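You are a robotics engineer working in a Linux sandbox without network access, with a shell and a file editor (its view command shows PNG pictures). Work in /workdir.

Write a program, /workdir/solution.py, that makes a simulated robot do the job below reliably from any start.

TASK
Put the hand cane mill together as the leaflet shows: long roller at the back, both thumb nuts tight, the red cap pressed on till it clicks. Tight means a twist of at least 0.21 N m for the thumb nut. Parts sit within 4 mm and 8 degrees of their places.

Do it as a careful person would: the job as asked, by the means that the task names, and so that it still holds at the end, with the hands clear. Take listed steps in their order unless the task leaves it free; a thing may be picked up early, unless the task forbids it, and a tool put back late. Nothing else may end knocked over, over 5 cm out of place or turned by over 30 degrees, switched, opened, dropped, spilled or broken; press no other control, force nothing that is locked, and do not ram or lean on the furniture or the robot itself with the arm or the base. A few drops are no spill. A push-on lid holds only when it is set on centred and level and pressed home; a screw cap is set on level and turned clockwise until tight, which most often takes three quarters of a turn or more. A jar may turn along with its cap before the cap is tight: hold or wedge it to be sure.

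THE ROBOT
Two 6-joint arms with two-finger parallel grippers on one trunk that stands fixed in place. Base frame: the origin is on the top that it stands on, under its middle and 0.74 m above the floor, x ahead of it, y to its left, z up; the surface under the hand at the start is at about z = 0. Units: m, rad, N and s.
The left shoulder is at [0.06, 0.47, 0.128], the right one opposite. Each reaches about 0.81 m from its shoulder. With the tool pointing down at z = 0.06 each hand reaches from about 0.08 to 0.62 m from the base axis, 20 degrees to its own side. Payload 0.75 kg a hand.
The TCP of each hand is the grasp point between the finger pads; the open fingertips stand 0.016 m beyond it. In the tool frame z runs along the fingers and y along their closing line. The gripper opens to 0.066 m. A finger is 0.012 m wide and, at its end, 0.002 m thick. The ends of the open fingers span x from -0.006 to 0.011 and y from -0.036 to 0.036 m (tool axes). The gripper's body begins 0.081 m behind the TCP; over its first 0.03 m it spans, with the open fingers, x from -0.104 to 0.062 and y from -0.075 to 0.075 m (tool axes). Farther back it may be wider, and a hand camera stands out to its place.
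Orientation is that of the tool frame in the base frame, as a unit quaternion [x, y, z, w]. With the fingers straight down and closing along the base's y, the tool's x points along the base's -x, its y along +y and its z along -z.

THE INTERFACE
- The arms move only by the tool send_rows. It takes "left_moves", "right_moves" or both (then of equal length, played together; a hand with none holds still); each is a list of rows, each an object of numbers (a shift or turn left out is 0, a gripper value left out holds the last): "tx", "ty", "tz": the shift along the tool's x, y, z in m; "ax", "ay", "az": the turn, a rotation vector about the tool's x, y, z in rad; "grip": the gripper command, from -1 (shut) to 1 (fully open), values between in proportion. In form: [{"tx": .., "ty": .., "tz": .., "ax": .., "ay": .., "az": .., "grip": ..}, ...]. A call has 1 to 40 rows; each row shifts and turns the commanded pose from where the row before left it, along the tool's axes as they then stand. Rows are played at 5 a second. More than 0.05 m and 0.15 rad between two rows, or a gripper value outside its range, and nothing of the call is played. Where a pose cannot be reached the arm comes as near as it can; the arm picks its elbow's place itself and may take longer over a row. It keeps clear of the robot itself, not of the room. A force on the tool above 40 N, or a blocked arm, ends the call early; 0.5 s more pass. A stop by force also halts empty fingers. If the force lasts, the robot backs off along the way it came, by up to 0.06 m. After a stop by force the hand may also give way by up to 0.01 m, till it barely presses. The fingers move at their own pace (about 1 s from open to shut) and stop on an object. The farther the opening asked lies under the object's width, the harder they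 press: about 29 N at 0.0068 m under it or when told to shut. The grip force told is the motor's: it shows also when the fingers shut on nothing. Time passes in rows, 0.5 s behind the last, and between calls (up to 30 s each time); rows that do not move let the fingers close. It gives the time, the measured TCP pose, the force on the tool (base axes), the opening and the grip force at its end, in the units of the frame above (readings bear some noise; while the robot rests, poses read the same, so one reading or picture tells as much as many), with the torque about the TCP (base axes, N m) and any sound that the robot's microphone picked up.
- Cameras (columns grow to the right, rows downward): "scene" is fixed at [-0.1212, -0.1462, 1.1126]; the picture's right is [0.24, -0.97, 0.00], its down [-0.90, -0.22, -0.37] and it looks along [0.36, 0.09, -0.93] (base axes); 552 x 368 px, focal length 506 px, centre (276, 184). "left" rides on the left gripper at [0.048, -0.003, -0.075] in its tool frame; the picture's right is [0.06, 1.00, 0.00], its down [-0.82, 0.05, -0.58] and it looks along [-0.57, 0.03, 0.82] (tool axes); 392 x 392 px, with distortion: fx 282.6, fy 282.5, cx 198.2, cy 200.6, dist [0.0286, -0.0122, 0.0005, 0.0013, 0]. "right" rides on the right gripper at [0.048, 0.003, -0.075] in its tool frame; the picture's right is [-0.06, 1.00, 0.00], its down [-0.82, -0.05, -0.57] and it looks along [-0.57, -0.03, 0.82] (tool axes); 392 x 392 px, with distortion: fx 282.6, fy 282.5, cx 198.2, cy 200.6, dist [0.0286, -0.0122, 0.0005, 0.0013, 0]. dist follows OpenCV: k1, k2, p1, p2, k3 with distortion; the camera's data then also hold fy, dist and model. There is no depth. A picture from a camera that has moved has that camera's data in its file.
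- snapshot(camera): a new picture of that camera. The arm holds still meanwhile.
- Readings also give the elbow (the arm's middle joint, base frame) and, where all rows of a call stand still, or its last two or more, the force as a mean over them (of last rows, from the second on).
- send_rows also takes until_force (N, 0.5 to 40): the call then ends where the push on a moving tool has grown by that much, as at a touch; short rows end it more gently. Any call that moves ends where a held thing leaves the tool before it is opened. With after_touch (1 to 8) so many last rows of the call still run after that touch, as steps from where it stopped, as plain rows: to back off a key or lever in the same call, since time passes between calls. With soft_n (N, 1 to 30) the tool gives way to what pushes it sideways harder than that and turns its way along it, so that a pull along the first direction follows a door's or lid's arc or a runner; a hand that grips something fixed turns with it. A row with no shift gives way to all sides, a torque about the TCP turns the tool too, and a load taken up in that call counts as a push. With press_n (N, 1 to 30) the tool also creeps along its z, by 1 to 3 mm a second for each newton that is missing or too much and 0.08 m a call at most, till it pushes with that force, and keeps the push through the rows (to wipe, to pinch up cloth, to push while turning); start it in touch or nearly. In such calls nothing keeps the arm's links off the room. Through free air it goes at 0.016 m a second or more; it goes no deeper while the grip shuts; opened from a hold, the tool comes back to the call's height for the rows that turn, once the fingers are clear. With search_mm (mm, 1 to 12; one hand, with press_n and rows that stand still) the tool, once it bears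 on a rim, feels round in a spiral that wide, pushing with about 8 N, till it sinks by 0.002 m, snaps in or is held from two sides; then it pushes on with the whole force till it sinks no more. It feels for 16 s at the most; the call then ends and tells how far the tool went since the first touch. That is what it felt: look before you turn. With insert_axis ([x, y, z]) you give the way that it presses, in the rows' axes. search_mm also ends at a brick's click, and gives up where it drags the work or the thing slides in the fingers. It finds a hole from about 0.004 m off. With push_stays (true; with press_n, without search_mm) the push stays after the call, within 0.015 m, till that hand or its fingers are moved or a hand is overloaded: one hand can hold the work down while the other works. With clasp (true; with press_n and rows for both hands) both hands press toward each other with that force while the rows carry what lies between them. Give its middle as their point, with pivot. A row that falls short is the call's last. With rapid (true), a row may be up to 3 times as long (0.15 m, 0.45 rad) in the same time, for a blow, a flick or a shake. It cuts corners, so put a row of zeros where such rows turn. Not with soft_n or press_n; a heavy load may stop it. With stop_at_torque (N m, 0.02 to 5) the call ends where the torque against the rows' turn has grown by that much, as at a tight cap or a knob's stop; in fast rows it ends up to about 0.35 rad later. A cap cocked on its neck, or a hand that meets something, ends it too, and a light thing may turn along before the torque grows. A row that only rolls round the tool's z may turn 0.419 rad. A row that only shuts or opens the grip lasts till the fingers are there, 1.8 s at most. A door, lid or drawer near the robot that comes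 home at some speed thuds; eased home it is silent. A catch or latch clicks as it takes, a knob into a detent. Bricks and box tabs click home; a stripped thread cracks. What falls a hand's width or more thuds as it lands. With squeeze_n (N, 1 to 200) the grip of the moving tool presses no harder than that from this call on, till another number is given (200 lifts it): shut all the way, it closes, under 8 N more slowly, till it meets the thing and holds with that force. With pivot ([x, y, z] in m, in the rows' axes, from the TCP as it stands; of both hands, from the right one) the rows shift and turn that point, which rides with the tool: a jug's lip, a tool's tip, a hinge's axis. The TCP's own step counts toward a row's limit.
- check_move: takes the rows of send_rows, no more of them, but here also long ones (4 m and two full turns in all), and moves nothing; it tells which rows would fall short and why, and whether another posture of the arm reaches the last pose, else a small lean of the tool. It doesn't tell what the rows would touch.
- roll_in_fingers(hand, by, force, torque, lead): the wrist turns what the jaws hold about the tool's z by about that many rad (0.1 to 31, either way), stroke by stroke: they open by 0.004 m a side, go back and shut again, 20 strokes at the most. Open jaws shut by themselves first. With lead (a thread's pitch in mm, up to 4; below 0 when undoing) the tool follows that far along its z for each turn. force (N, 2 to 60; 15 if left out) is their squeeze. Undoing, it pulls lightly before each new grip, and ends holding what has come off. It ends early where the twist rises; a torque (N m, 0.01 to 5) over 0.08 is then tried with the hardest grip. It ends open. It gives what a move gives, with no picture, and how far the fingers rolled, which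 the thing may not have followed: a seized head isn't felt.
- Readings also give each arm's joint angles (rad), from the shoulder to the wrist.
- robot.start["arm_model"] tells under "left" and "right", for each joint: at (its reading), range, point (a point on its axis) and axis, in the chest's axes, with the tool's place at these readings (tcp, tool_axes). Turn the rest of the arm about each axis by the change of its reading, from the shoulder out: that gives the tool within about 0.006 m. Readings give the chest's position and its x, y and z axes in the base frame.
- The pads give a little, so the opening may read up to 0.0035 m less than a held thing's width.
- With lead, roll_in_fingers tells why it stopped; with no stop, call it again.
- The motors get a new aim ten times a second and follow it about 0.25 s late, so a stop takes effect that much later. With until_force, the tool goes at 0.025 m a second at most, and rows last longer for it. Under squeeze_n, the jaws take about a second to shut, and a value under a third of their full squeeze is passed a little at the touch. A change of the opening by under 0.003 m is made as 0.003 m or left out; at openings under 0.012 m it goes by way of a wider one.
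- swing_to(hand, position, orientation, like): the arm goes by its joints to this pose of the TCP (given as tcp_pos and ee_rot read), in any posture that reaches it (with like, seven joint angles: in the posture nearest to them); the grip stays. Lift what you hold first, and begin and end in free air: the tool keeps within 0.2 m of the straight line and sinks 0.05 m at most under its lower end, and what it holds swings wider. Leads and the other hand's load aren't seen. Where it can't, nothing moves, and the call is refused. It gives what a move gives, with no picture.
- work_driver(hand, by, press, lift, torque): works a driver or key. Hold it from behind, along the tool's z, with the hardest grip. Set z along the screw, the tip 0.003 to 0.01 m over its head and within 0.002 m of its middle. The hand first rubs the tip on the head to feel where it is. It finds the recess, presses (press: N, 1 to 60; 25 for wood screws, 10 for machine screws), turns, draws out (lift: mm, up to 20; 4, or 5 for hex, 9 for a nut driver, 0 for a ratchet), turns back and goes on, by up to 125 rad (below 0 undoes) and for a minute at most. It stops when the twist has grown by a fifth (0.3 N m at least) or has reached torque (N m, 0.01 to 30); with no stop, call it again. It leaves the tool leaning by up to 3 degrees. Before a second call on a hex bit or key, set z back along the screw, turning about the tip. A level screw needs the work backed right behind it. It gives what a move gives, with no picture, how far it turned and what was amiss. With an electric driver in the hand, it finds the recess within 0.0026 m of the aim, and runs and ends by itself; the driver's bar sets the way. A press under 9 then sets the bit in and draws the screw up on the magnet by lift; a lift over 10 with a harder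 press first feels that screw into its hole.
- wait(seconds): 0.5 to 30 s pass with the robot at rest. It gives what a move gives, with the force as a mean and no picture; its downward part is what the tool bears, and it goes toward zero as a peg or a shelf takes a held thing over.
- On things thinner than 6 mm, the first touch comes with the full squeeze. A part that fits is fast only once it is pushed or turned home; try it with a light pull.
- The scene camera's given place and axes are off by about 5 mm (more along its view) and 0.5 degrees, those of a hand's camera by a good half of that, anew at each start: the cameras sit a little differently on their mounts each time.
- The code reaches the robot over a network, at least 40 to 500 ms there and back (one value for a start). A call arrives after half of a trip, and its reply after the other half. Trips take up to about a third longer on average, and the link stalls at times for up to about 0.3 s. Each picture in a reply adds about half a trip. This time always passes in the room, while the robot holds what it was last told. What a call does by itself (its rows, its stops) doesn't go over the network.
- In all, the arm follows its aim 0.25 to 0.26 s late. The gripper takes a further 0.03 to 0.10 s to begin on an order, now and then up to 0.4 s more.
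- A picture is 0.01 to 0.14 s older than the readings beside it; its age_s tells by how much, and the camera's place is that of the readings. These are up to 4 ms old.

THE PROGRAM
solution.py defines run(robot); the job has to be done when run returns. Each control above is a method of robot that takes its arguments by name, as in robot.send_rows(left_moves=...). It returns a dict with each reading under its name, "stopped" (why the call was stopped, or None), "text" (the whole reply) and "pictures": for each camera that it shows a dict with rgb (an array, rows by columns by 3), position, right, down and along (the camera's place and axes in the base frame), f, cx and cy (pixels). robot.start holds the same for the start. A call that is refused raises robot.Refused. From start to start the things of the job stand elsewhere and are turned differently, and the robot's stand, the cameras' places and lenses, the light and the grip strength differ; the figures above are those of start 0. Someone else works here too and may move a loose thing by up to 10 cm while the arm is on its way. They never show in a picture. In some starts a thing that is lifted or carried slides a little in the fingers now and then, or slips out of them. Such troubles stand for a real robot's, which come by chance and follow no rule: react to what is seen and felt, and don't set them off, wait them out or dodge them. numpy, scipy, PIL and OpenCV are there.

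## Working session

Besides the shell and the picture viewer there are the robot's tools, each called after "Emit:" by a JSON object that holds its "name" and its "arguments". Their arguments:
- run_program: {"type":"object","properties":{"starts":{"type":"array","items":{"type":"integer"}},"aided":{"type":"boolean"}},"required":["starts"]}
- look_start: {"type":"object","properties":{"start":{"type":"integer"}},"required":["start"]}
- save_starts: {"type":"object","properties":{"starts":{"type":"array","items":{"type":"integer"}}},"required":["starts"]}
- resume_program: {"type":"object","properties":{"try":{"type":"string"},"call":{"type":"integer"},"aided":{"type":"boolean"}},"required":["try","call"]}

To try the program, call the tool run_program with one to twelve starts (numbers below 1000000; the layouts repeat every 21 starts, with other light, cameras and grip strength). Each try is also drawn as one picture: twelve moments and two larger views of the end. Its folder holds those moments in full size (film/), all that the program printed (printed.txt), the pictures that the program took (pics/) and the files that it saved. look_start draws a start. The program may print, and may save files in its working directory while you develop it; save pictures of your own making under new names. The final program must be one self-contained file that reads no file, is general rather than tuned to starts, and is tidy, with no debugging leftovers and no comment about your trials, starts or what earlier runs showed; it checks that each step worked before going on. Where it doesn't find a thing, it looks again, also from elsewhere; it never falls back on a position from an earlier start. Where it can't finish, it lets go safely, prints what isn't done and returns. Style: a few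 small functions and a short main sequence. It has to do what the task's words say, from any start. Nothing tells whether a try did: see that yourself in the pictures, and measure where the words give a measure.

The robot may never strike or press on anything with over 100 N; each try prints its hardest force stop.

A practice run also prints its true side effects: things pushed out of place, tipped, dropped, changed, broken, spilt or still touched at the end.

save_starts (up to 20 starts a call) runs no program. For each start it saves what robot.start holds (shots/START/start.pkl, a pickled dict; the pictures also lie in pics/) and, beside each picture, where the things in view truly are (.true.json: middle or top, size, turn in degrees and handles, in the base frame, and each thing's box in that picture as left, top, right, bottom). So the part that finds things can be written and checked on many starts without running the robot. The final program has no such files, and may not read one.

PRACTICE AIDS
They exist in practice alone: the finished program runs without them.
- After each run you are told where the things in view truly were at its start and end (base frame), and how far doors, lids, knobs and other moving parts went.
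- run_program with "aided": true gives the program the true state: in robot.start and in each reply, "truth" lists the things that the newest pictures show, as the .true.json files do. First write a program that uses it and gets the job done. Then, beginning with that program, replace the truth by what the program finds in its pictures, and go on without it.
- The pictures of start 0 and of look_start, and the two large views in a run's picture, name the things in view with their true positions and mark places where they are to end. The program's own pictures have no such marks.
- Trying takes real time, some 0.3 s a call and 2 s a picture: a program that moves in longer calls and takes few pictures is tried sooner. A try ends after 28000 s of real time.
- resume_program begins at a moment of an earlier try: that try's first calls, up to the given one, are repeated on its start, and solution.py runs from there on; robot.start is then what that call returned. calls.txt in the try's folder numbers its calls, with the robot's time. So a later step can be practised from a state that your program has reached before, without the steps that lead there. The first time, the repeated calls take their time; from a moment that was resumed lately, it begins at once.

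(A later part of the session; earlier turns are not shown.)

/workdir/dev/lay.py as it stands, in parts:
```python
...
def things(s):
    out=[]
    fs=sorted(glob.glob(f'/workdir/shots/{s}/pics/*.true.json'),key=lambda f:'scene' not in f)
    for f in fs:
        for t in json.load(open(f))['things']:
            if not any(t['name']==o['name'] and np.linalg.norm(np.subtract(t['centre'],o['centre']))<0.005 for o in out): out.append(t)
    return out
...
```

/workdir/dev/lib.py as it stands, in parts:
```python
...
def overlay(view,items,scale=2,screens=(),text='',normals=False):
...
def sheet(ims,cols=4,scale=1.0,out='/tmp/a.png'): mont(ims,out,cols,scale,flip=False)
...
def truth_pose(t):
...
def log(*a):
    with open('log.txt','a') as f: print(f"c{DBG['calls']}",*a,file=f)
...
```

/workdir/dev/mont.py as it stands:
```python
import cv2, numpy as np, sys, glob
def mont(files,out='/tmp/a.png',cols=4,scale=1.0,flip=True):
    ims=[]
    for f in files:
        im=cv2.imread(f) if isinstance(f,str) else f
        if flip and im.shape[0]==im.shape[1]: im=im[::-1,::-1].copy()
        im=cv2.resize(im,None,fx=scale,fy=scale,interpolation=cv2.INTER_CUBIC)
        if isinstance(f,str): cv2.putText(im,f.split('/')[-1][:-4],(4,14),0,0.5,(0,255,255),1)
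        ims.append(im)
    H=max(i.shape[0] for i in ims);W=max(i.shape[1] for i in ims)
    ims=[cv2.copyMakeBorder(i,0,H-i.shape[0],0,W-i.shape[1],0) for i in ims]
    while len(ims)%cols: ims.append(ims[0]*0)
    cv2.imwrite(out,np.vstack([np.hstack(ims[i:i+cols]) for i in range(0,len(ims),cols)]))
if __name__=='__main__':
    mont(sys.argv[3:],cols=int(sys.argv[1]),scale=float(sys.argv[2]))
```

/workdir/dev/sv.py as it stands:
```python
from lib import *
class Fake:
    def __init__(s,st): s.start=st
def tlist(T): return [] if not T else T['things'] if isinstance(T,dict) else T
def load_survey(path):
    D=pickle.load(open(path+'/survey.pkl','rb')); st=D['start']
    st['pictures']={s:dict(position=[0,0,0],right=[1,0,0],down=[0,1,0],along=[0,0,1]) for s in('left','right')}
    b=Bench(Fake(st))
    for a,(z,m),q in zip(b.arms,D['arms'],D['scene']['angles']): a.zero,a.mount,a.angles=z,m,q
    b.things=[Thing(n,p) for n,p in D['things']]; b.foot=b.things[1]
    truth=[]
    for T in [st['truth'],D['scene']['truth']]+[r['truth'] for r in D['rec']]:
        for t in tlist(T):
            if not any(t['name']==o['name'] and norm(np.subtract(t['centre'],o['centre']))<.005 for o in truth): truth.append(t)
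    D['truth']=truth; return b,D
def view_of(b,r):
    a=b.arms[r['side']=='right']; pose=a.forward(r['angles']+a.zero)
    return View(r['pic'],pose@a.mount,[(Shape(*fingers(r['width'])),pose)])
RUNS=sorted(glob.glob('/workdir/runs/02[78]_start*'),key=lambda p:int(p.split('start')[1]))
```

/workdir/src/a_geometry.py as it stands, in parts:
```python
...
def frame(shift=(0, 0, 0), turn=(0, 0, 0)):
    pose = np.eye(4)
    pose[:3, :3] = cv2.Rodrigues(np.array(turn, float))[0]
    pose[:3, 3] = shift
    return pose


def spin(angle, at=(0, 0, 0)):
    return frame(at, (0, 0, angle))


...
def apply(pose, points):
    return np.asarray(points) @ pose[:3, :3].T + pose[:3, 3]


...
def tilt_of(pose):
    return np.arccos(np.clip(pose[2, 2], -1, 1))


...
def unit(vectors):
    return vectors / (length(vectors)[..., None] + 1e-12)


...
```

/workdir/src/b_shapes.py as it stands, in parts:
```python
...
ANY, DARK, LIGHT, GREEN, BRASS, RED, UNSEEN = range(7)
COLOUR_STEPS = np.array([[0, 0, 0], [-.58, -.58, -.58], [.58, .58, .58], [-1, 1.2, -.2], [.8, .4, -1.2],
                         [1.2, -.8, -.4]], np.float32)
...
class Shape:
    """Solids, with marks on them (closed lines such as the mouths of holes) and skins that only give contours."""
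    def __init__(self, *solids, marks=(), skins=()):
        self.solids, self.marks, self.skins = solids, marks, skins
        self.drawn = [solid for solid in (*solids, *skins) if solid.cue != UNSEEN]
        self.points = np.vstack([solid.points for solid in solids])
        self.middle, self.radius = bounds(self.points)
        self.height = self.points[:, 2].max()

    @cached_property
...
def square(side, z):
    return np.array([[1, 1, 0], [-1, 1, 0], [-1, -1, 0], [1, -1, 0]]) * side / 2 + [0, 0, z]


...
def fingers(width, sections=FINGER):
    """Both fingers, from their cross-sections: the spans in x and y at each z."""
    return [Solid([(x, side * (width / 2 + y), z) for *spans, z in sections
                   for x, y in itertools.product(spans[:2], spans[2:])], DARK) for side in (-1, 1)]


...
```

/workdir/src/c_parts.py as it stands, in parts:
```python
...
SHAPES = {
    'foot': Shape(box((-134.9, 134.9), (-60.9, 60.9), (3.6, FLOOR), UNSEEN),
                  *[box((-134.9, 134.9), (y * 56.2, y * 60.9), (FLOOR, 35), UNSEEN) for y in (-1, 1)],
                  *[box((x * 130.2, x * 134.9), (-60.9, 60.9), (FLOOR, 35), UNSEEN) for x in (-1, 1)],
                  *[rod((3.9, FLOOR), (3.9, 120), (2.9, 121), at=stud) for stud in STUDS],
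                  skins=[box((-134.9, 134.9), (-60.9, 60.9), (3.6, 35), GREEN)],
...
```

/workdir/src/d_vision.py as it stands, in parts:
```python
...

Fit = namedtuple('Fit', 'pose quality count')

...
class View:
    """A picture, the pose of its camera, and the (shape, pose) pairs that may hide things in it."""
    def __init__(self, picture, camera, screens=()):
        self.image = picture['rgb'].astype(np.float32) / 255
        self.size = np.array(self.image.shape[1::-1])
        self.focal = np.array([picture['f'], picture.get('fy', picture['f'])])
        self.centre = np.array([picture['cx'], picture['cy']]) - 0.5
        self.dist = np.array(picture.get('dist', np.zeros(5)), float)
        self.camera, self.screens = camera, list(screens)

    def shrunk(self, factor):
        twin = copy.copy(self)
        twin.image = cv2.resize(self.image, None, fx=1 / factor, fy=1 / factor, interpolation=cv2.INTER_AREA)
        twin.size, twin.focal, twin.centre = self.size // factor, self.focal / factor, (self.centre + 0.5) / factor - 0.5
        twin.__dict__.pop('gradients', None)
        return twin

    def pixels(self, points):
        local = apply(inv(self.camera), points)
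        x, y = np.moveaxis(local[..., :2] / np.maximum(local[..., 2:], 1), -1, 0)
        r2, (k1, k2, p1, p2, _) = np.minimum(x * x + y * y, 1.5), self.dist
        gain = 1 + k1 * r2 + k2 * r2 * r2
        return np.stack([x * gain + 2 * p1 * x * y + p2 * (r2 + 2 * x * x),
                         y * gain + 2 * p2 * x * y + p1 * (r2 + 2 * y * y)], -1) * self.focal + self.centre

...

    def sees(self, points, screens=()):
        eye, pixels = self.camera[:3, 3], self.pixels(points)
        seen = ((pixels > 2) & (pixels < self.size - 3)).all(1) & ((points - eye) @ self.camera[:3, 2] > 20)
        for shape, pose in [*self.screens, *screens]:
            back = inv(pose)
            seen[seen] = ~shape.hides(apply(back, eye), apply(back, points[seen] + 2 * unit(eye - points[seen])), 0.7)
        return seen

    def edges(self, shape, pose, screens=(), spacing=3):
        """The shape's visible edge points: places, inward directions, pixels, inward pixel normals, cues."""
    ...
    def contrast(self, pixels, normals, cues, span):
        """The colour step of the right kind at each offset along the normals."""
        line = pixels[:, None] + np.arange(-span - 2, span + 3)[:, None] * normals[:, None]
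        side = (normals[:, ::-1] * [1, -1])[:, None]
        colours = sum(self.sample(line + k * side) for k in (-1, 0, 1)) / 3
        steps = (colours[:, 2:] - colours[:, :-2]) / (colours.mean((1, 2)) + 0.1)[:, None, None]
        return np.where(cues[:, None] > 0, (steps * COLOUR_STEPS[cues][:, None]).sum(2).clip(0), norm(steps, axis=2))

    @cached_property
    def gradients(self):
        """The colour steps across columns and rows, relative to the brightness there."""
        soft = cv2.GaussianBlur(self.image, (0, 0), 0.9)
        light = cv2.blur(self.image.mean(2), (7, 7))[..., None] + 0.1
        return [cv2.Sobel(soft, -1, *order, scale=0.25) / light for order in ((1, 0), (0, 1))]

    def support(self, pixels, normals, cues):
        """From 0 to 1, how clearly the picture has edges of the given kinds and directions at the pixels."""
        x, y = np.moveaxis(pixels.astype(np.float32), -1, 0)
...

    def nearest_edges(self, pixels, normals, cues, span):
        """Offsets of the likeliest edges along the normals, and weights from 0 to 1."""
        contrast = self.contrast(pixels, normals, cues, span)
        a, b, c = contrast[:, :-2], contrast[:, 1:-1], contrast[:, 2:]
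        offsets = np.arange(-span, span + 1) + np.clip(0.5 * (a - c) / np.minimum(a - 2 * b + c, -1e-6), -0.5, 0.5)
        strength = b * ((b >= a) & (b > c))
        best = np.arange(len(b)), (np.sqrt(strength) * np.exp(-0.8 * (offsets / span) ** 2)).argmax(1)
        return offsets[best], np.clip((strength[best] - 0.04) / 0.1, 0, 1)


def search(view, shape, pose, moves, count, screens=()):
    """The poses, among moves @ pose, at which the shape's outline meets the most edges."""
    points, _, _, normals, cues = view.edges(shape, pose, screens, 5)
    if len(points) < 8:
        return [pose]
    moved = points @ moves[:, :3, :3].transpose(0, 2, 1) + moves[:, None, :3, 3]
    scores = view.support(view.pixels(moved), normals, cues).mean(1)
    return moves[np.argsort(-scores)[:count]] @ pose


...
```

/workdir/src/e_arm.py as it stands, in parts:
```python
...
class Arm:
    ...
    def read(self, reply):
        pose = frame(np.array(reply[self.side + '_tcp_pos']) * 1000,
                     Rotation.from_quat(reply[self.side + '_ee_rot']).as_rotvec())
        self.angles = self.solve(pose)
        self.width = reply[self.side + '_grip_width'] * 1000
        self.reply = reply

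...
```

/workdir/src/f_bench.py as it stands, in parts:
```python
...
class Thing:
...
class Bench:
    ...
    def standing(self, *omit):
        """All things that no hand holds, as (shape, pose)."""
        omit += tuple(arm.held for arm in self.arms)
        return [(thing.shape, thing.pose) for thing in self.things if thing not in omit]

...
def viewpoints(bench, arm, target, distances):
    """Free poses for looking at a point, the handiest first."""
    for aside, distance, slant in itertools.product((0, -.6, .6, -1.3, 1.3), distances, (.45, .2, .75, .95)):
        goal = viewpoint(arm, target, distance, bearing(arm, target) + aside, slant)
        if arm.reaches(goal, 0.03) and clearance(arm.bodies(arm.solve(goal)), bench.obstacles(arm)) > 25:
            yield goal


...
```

View /tmp/a.png

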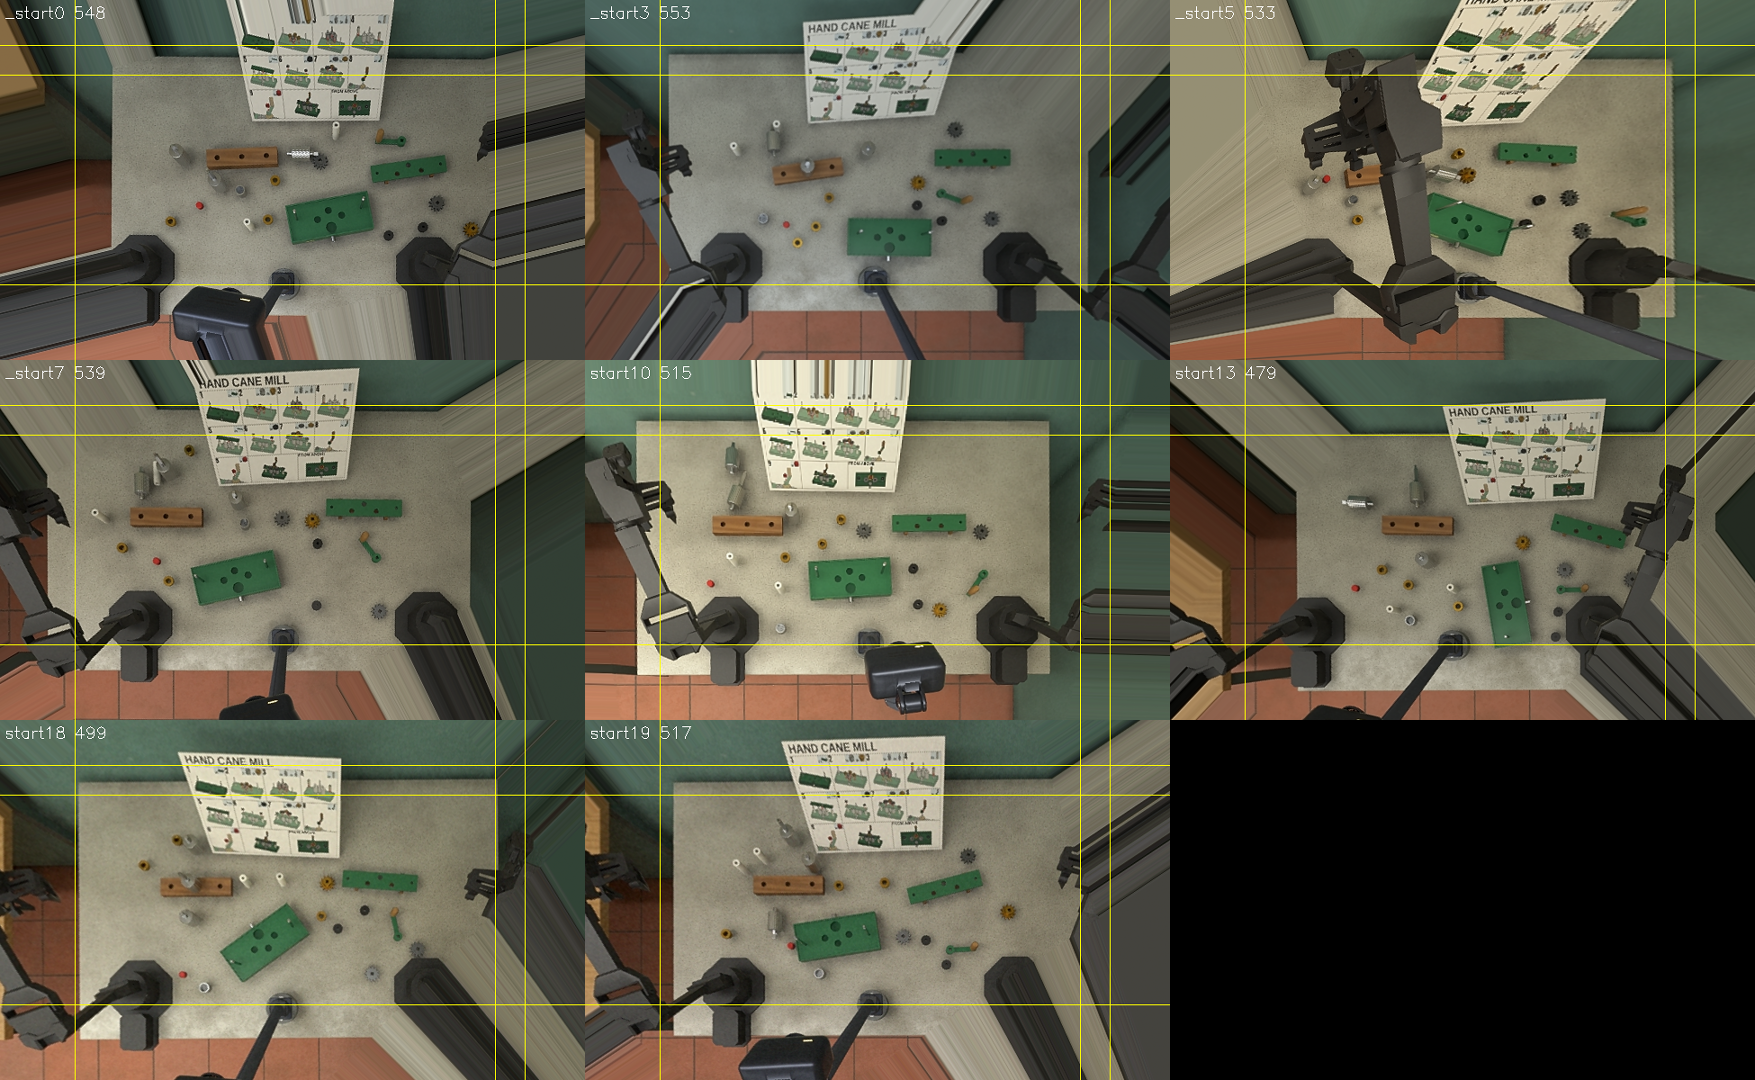

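```bash
cd /workdir && cat > src/g_finding.py <<'E'


# ---------------------------------------------------------------- finding things in pictures

def resting_poses(name, lying):
    """The ways in which a thing may rest with its middle over the origin."""
    if lying:
        radius = norm(SHAPES[name].points[:, :2], axis=1).max()
        pose, step, end = frame((0, 0, radius), (0, np.pi / 2, 0)), 15, 360 if 'roller' in name else 180
    else:
        pose, step, end = frame((0, 0, KINDS[name].raised)), *KINDS[name].turns
    pose = frame(-apply(pose, SHAPES[name].core) * [1, 1, 0]) @ pose
    return [spin(angle * DEG) @ pose for angle in np.arange(0, end, step)]


def likely_spots(view, tint, height, spacing, screens):
    """Places on the table over which the picture shows something of the given tint."""
    soft = np.log(cv2.GaussianBlur(view.image, (0, 0), 1.5) + 0.03)
    light = soft.mean(2)
    hue = (soft - light[..., None]) @ COLOUR_STEPS.T
    if tint:
        mask = (hue[..., tint] > 0.45) & (hue.argmax(2) == tint)
    else:
        table = cv2.medianBlur((view.image.mean(2) * 255).astype(np.uint8), 71) / 255
        mask = (abs(light - np.log(table + 0.03)) > 0.17) & (hue.max(2) < 0.45)
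    mask = cv2.morphologyEx(mask.astype(np.uint8), cv2.MORPH_CLOSE, np.ones((17, 17)))
    spots = np.mgrid[-40:700:spacing, -740:740:spacing, height:height + 1].reshape(3, -1).T
    spots = spots[view.frames(spots)]
    spots = spots[mask[tuple(view.pixels(spots).round().astype(int).T[::-1])] > 0]
    return spots[view.sees(spots, screens)] * [1, 1, 0]


def propose(view, name, lying, screens):
    """The poses at which a thing's outline best meets the edges in one picture."""
    shape, rests, ranked = SHAPES[name], resting_poses(name, lying), []
    factor = 4 if shape.radius > 100 else 2
    coarse, spacing = view.shrunk(factor), 2 * factor
    spots = likely_spots(view, KINDS[name].tint, apply(rests[0], shape.core)[2], spacing, screens)
    tiles = np.unique(spots // (14 * spacing), axis=0, return_inverse=True)[1].ravel()
    for tile, rest in itertools.product(set(tiles), rests):
        here = spots[tiles == tile]
        points, _, _, normals, cues = coarse.edges(shape, frame(here.mean(0)) @ rest, screens, 3)
        if len(points) > 5:
            scores = coarse.support(coarse.pixels(points + (here - here.mean(0))[:, None]), normals, cues).sum(1)
            ranked.append((scores.max() / (len(points) + 4), frame(here[scores.argmax()]) @ rest))
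    return sorted(ranked, key=lambda entry: -entry[0])
E
python3 - <<'E'
p='/workdir/src/d_vision.py'; s=open(p).read()
s=s.replace('''    def sees(self, points, screens=()):
        eye, pixels = self.camera[:3, 3], self.pixels(points)
        seen = ((pixels > 2) & (pixels < self.size - 3)).all(1) & ((points - eye) @ self.camera[:3, 2] > 20)
''','''    def frames(self, points):
        pixels = self.pixels(points)
        return ((pixels > 2) & (pixels < self.size - 3)).all(1) & (apply(inv(self.camera), points)[:, 2] > 20)

    def sees(self, points, screens=()):
        eye, seen = self.camera[:3, 3], self.frames(points)
''')
open(p,'w').write(s)
p='/workdir/src/b_shapes.py'; s=open(p).read()
s=s.replace('''        self.height = self.points[:, 2].max()
''','''        self.height, self.core = self.points[:, 2].max(), max(solids, key=lambda solid: solid.radius).middle
''')
open(p,'w').write(s)
p='/workdir/src/c_parts.py'; s=open(p).read()
s+='''
# How a thing is found: how many there are, its tint, its height over the table, and its turns to try (step, end).
Kind = namedtuple('Kind', 'count tint raised turns')
KINDS = {'foot': Kind(1, GREEN, 0, (7.5, 360)), 'plate': Kind(1, GREEN, 14, (7.5, 360)), 'rack': Kind(1, BRASS, 0, (7.5, 180)),
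         'crank': Kind(1, GREEN, 0, (10, 360)), 'drive gear': Kind(1, BRASS, 0, (10, 30)), 'bush': Kind(3, BRASS, 0, (1, 1)),
         'cap': Kind(1, RED, 0, (1, 1)), 'nut': Kind(2, ANY, 0, (1, 1)), 'gear': Kind(2, ANY, 0, (10, 30)),
         'cup': Kind(1, ANY, 0, (1, 1)), 'spacer': Kind(2, ANY, 0, (1, 1)), 'long roller': Kind(1, ANY, 0, (45, 90)),
         'short roller': Kind(2, ANY, 0, (45, 90))}
'''
open(p,'w').write(s)
E
mv src/g_plan.py src/i_plan.py; mv src/h_hands.py src/j_hands.py
cd dev && cat > t11.py <<'E'
from sv import *
for p in [RUNS[i] for i in map(int,sys.argv[1:])]:
    b,D=load_survey(p); views=[view_of(b,r) for r in D['rec'] if r['tag']=='survey']; T=[truth_pose(t) for t in D['truth']]; T=[(n,P) for n,P in T if P is not None]
    scr=[(t.shape,t.pose) for t in b.things[1:]]+FIXTURES; print(p); tt=time.time()
    for name in list(KINDS)[1:]:
      for lying in [0]+[1]*any(n==name and tilt_of(P)>1 for n,P in T):
        t0=time.time(); good={}; bad=[]; sh=SHAPES[name]
        for v in views:
            for sc,P in propose(v,name,lying,scr):
                d=[(norm(apply(P,sh.middle)-apply(Q,sh.middle)),i) for i,(n,Q) in enumerate(T) if n==name and (tilt_of(Q)>1)==lying]
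                if d and min(d)[0]<15: good[min(d)[1]]=max(good.get(min(d)[1],0),sc)
                else: bad.append(sc)
        print('  ',name,lying,sum(n==name for n,_ in T),np.array(list(good.values())),'bad',np.array(sorted(bad)[::-1][:4]),round(time.time()-t0,1))
E
python3 t11.py 0 4 7
```

```text
/workdir/runs/027_start0
   plate 0 1 [0.77] bad [0.59 0.58 0.58 0.47] 1.3
   rack 0 0 [] bad [0.62 0.6  0.54 0.53] 1.4
   crank 0 1 [0.69] bad [0.44 0.43 0.43 0.39] 2.2
   drive gear 0 1 [0.33] bad [0.5  0.48 0.48 0.48] 1.1
   bush 0 3 [0.87 0.84 0.66] bad [0.61 0.39 0.34 0.33] 0.4
   cap 0 0 [] bad [0.76 0.73 0.17 0.  ] 0.2
   nut 0 2 [0.9  0.82] bad [0.7  0.69 0.67 0.64] 0.8
   gear 0 2 [0.45 0.35] bad [0.55 0.53 0.51 0.5 ] 2.5
   cup 0 1 [0.69] bad [0.87 0.81 0.8  0.79] 0.8
   spacer 0 2 [0.63 0.8 ] bad [0.62 0.59 0.57 0.57] 0.8
   long roller 0 1 [0.62] bad [0.6  0.59 0.56 0.56] 1.7
   short roller 0 2 [0.47] bad [0.66 0.63 0.61 0.6 ] 1.6
   short roller 1 2 [0.65] bad [0.71 0.65 0.65 0.65] 13.6
/workdir/runs/027_start7
   plate 0 1 [0.79] bad [0.7  0.6  0.58 0.57] 1.7
   rack 0 0 [] bad [0.74 0.7  0.6  0.59] 1.0
   crank 0 1 [0.58] bad [0.63 0.47 0.47 0.45] 2.4
   drive gear 0 1 [0.45] bad [0.51 0.49 0.49 0.48] 0.7
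   bush 0 3 [0.85 0.86 0.59] bad [0.51 0.48 0.45 0.4 ] 0.3
   cap 0 0 [] bad [0.76 0.62 0.19] 0.2
   nut 0 1 [0.84] bad [0.9  0.8  0.79 0.77] 0.8
   gear 0 2 [0.49 0.5 ] bad [0.51 0.5  0.5  0.5 ] 2.4
   cup 0 1 [0.78] bad [0.87 0.81 0.79 0.78] 0.8
   spacer 0 2 [0.55] bad [0.63 0.59 0.55 0.48] 0.8
   spacer 1 2 [0.75] bad [0.65 0.61 0.59 0.59] 4.9
   long roller 0 1 [0.6] bad [0.69 0.62 0.6  0.59] 1.6
   short roller 0 2 [0.55] bad [0.65 0.64 0.6  0.58] 1.4
   short roller 1 2 [] bad [0.67 0.65 0.64 0.63] 14.3
/workdir/runs/027_start13
   plate 0 1 [0.79] bad [0.67 0.48 0.47 0.45] 1.6
   rack 0 0 [] bad [0.68 0.66 0.62 0.62] 2.3
   crank 0 1 [0.71] bad [0.38 0.35 0.31 0.31] 2.6
   drive gear 0 1 [0.51] bad [0.51 0.51 0.51 0.5 ] 1.2
   bush 0 3 [0.83 0.87 0.72] bad [0.51 0.49 0.46 0.46] 0.4
   cap 0 0 [] bad [0.78 0.77 0.32 0.18] 0.2
   nut 0 1 [0.78] bad [0.73 0.65 0.62 0.57] 0.8
   gear 0 2 [0.25 0.38] bad [0.52 0.51 0.51 0.5 ] 2.5
   cup 0 1 [0.77] bad [0.77 0.73 0.67 0.65] 0.8
   spacer 0 2 [0.77 0.48] bad [0.52 0.52 0.51 0.48] 0.8
   long roller 0 1 [] bad [0.58 0.57 0.54 0.53] 1.6
   long roller 1 1 [0.57] bad [0.59 0.55 0.53 0.53] 14.5
   short roller 0 2 [0.59] bad [0.64 0.64 0.61 0.61] 1.5
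   short roller 1 2 [0.54] bad [0.58 0.58 0.57 0.54] 13.2
```

```bash
cd /workdir/dev && cat > t12.py <<'E'
from sv import *
ims=[]
for i,k in((0,3),(0,4),(0,10),(4,1),(6,1),(7,3),(3,2),(9,3)):
    b,D=load_survey(RUNS[i]); v=[view_of(b,r) for r in D['rec'] if r['tag']=='survey'][k]
    soft=np.log(cv2.GaussianBlur(v.image,(0,0),1.2)+.03); light=soft.mean(2)
    table=np.log(cv2.medianBlur((v.image.mean(2)*255).astype(np.uint8),61)/255+.03)
    gx,gy=v.gradients; e=cv2.GaussianBlur(np.sqrt((gx**2+gy**2).mean(2)),(0,0),2)
    ims+=[overlay(v,[],1),(np.dstack([(table-light)/.6,e/.25,(light-table)/.4]).clip(0,1)*255).astype(np.uint8)[::-1,::-1]]
sheet(ims,4,1.1)
E
python3 t12.py
```

```text
(no output)
```

View /tmp/a.png

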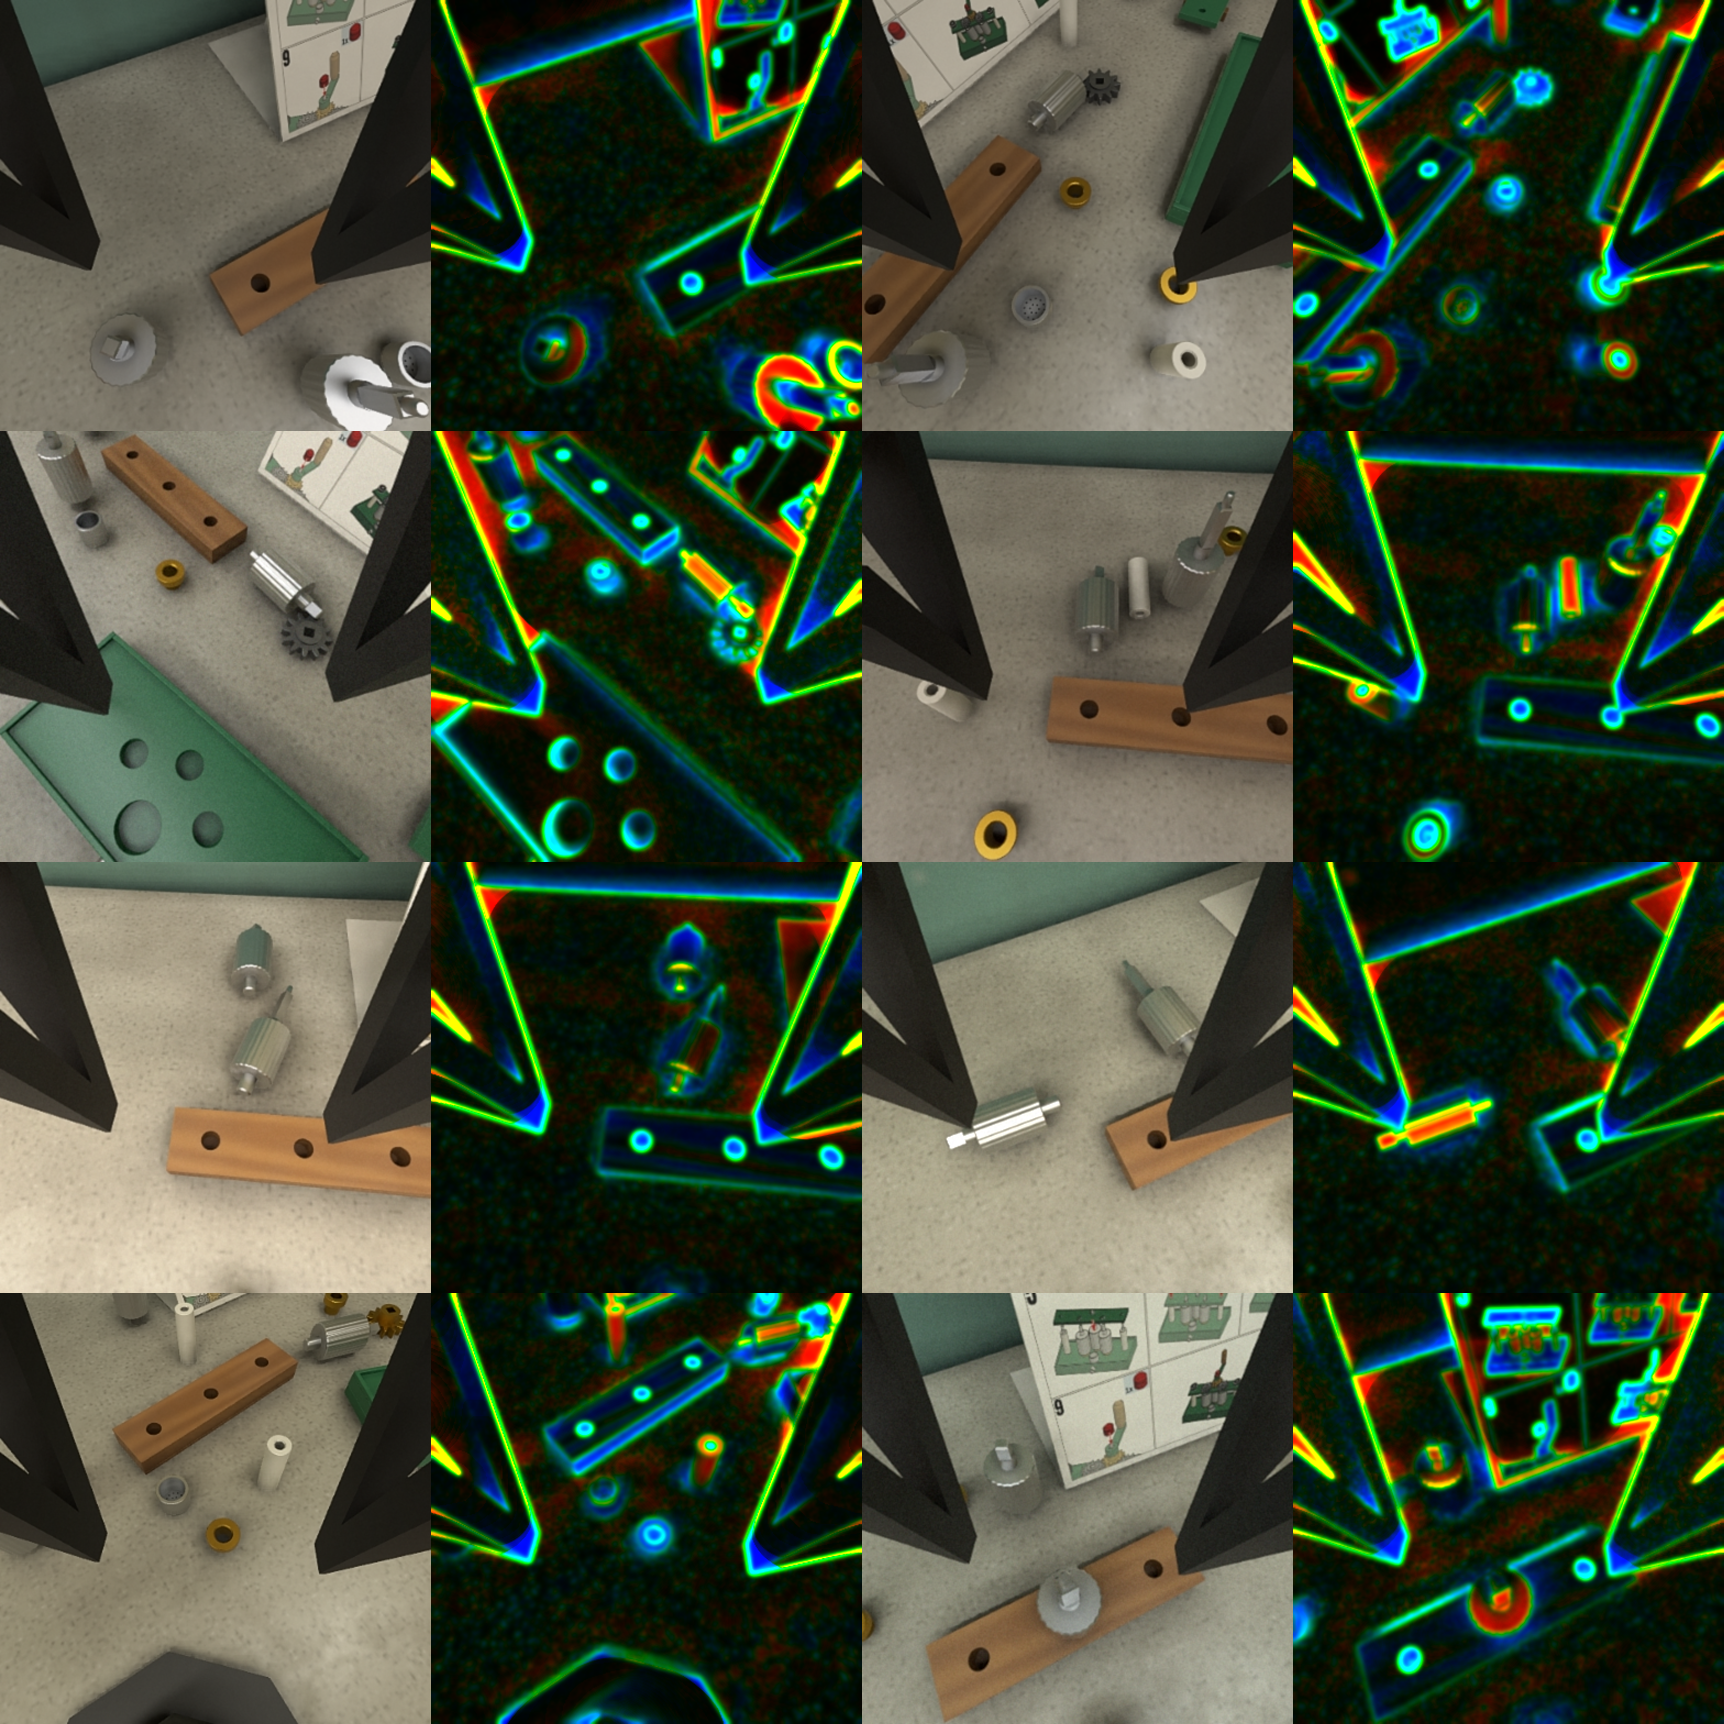

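```bash
cd /workdir && python3 - <<'E'
p='/workdir/src/d_vision.py'; s=open(p).read()
a=s.index('    def shrunk'); b=s.index('    def pixels')
s=s[:a]+s[b:]
a=s.index('    @cached_property\n    def gradients'); b=s.index('    def nearest_edges')
s=s[:a]+'''    def field(self, blur):
        """For each cue and pixel, the direction of the edge there as a complex number; without a cue, its square."""
        if blur not in self.fields:
            soft = np.log(cv2.GaussianBlur(self.image, (0, 0), 0.8) + 0.06)
            steps = cv2.Sobel(soft, -1, 1, 0, scale=0.25) + 1j * cv2.Sobel(soft, -1, 0, 1, scale=0.25)
            power = (abs(steps) ** 2).sum(2, keepdims=True) + FAINT ** 2
            signed = steps @ unit(COLOUR_STEPS[1:]).T
            layers = (np.dstack([(steps ** 2).sum(2), signed * abs(signed)]) / power).astype(np.complex64)
            self.fields = {blur: cv2.GaussianBlur(layers.view(np.float32), (0, 0), blur).view(np.complex64)}
        return self.fields[blur]

    def support(self, pixels, normals, cues, blur):
        """Up to 1 where the picture has edges of the given kinds and directions; about 0 on chance ones."""
        x, y = np.moveaxis(np.clip(pixels + 0.5, 0, self.size - 1).astype(int), -1, 0)
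        wanted = normals @ [1, -1j]
        return (self.field(blur)[y, x, cues] * np.where(cues > 0, wanted, wanted ** 2)).real

'''+s[b:]
s=s.replace("self.camera, self.screens = camera, list(screens)","self.camera, self.screens, self.fields = camera, list(screens), {}")
s=s.replace("view.support(view.pixels(moved), normals, cues).mean(1)","view.support(view.pixels(moved), normals, cues, 1).mean(1)")
s=s.replace("Fit = namedtuple","FAINT = 0.08\nFit = namedtuple")
open(p,'w').write(s)
p='/workdir/src/g_finding.py'; s=open(p).read()
a=s.index('    factor = 4 if'); 
s=s[:a]+'''    spacing = 6 if shape.radius > 100 else 3
    spots = likely_spots(view, KINDS[name].tint, apply(rests[0], shape.core)[2], spacing, screens)
    tiles = np.unique(spots // (20 * spacing), axis=0, return_inverse=True)[1].ravel()
    for tile, rest in itertools.product(set(tiles), rests):
        here = spots[tiles == tile]
        points, _, _, normals, cues = view.edges(shape, frame(here.mean(0)) @ rest, screens, 2 * spacing)
        if len(points) > 5:
            scores = view.support(view.pixels(points + (here - here.mean(0))[:, None]), normals, cues, 0.4 * spacing).sum(1)
            ranked.append((scores.max() / np.sqrt(len(points)), frame(here[scores.argmax()]) @ rest))
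    return sorted(ranked, key=lambda entry: -entry[0])
'''
s=s.replace("> 0.17)","> 0.14)")
open(p,'w').write(s)
E
cd dev && cat > t11.py <<'E'
from sv import *
import lib
lib.FAINT=float(sys.argv[1])
for p in [RUNS[i] for i in map(int,sys.argv[2:])]:
    b,D=load_survey(p); views=[view_of(b,r) for r in D['rec'] if r['tag']=='survey'][:6]; T=[truth_pose(t) for t in D['truth']]; T=[(n,P) for n,P in T if P is not None]
    scr=[(t.shape,t.pose) for t in b.things[1:]]+FIXTURES; print(p[-8:],end=' '); tt=time.time()
    for name in ('gear','cup','spacer','long roller','short roller'):
      for lying in [0]+[1]*any(n==name and tilt_of(P)>1 for n,P in T):
        t0=time.time(); good={}; bad=[]; other=[]; sh=SHAPES[name]
        for v in views:
            for sc,P in propose(v,name,lying,scr):
                d=[(norm(apply(P,sh.middle)-apply(Q,sh.middle)),i) for i,(n,Q) in enumerate(T) if n==name and (tilt_of(Q)>1)==lying]
                if d and min(d)[0]<15: good[min(d)[1]]=max(good.get(min(d)[1],0),sc)
                else: bad.append(sc)
        print('|',name[:5],lying,np.round(list(good.values()),1),np.round(sorted(bad)[::-1][:9:4],1),end=' ')
    print(round(time.time()-tt))
E
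for f in 0.05 0.1; do python3 t11.py $f 0 4 6 7 > /tmp/o$f & done; wait; cat /tmp/o0.05 /tmp/o0.1
```

```text
7_start0 | gear 0 [1.3] [2.1 1.9 1.7] | cup 0 [3.5] [4.2 2.3 2. ] | space 0 [4.5 2.7] [2.9 1.7 1.6] | long  0 [4.6] [3.5 3.2 2.4] | short 0 [4.] [3.8 2.8 2.3] | short 1 [2.1] [2.8 2.3 2.1] 18
7_start7 | gear 0 [2.2] [1.8 1.5 1.4] | cup 0 [3.7] [4.1 2.6 1.9] | space 0 [3.5] [2.7 2.1 1.9] | space 1 [4.2] [2.9 2.4 2.1] | long  0 [4.1] [3.  2.5 2.3] | short 0 [2.4] [3.9 2.7 2.4] | short 1 [] [2.5 2.2 2.2] 21
_start10 | gear 0 [2.] [1.9 1.8 1.7] | cup 0 [4.2] [3.7 2.1 2. ] | space 0 [4.5] [2.3 1.7 1.6] | long  0 [] [3.4 2.7 2.6] | long  1 [1.9] [2.6 2.3 2.1] | short 0 [4.] [2.8 2.3 2.2] | short 1 [2.8] [2.5 2.3 2.2] 24
_start13 | gear 0 [] [2.3 1.7 1.6] | cup 0 [3.1] [3.7 1.7 1.5] | space 0 [5.  2.6] [2.3 1.9 1.8] | long  0 [] [3.9 2.2 2. ] | long  1 [2.8] [2.5 2.3 2.1] | short 0 [4.1] [2.4 2.2 1.9] | short 1 [2.4] [2.5 2.3 2.2] 25
7_start0 | gear 0 [1.2] [1.8 1.6 1.5] | cup 0 [3.1] [3.6 1.8 1.6] | space 0 [2.4 4. ] [2.6 1.5 1.4] | long  0 [4.1] [2.9 2.4 2.1] | short 0 [3.3] [3.4 2.1 1.9] | short 1 [1.8] [2.2 1.9 1.8] 18
7_start7 | gear 0 [1.9] [1.5 1.3 1.2] | cup 0 [3.3] [3.7 2.4 1.6] | space 0 [3.] [2.3 1.8 1.6] | space 1 [3.9] [2.4 2.2 1.9] | long  0 [3.3] [2.4 2.1 2. ] | short 0 [2.1] [3.2 2.1 2. ] | short 1 [] [2.2 2.  1.8] 21
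_start10 | gear 0 [1.6] [1.6 1.6 1.5] | cup 0 [3.8] [3.2 1.8 1.6] | space 0 [3.5] [2.  1.4 1.3] | long  0 [] [3.  2.2 2.1] | long  1 [1.6] [2.  1.9 1.8] | short 0 [3.5] [2.4 1.8 1.7] | short 1 [2.3] [2.1 2.  1.8] 25
_start13 | gear 0 [] [1.9 1.6 1.3] | cup 0 [2.6] [2.9 1.4 1.3] | space 0 [4.3 2.2] [2.1 1.7 1.5] | long  0 [] [2.7 1.8 1.6] | long  1 [2.4] [2.2 1.9 1.8] | short 0 [2.9] [2.1 1.9 1.5] | short 1 [2.1] [2.2 1.9 1.9] 26
```

```bash
cd /workdir/dev && cat > t13.py <<'E'
from sv import *
b,D=load_survey(RUNS[0]); b.things=[Thing('unexplored',frame()),Thing('leaflet',frame((520,0,0)))]; a=b.arms[0]; a.zero*=0; pic=D['rec'][0]['pic']
G=np.mgrid[10:640:20,-660:661:20,15:16].reshape(3,-1).T.astype(float); r=np.min([norm(G[:,:2]-[60,y],axis=1) for y in(-470,470)],0)
G=G[(r<620)&(r>125)&(norm(G[:,:2],axis=1)>85)&((abs(G[:,1])<560)|(G[:,0]<450))&((G[:,0]<500)|(abs(G[:,1])>230))]; C={}
for x in range(60,620,40):
    for y in range(0,700,40):
        for goal in viewpoints(b,a,np.array([x,y,0]),(350,400)):
            v=View(pic,goal@a.mount,[(Shape(*fingers(66)),goal)]); scr=b.standing(b.things[0])+FIXTURES
            C[x,y]=sum(np.all([v.sees(G*[1,s,1]+d,scr) for d in([12,0,0],[-12,0,0],[0,12,0],[0,-12,0])],0)*1 for s in(1,-1)); break
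U=lambda c:np.array([0,1,1.6,1.85,1.95,2])[np.minimum(c,5)].mean()
for n in(8,10):
    S=[]
    for it in range(4*n):
        if len(S)==n: S.pop(0)
        base=sum(C[k] for k in S); S.append(max(C,key=lambda k:U(base+C[k])))
    print(sorted(S,key=lambda k:-np.arctan2(k[1]-470,k[0]-60)),np.bincount(sum(C[k] for k in S))/len(G))
E
time python3 t13.py
```

```text
[(180, 520), (300, 480), (260, 320), (140, 400), (460, 0), (100, 400), (100, 0), (100, 0)] [0.   0.02 0.06 0.15 0.31 0.26 0.15 0.04 0.  ]
[(220, 680), (180, 520), (300, 480), (340, 400), (260, 320), (460, 0), (220, 200), (100, 400), (100, 0), (100, 0)] [0.   0.   0.03 0.1  0.26 0.3  0.19 0.1  0.02 0.  ]
real	0m5.223s
user	0m4.946s
sys	0m0.258s
```

```bash
cd /workdir/dev && sed -i 's/C\[x,y\]=sum(np.all(\[v.sees(G\*\[1,s,1\]+d,scr)/C[x,y]=sum(np.all([v.sees(G*[1,s,1]+d,scr)\&(norm(G*[1,s,1]-v.camera[:3,3],axis=1)<450)/; s/(350,400)/(330,380)/' t13.py && cat >> t13.py <<'E'
for S in ([(220,600),(380,560),(540,440),(340,400),(540,280),(300,240),(420,80),(260,80),(100,200),(140,0)],[(220,600),(380,520),(540,400),(260,360),(460,240),(300,200),(380,0),(140,240),(140,40)]):
    print(np.bincount(sum(C[k] for k in S))/len(G))
E
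python3 t13.py
```

```text
[(260, 560), (340, 520), (460, 400), (420, 280), (340, 320), (340, 40), (180, 200), (100, 200)] [0.02 0.14 0.44 0.34 0.05 0.01 0.  ]
[(220, 640), (260, 560), (340, 520), (460, 400), (420, 400), (420, 280), (340, 200), (300, 0), (100, 200), (100, 160)] [0.   0.06 0.36 0.44 0.13 0.01 0.  ]
[0.01 0.18 0.35 0.26 0.13 0.04 0.02 0.  ]
[0.03 0.21 0.33 0.3  0.11 0.02 0.  ]
```

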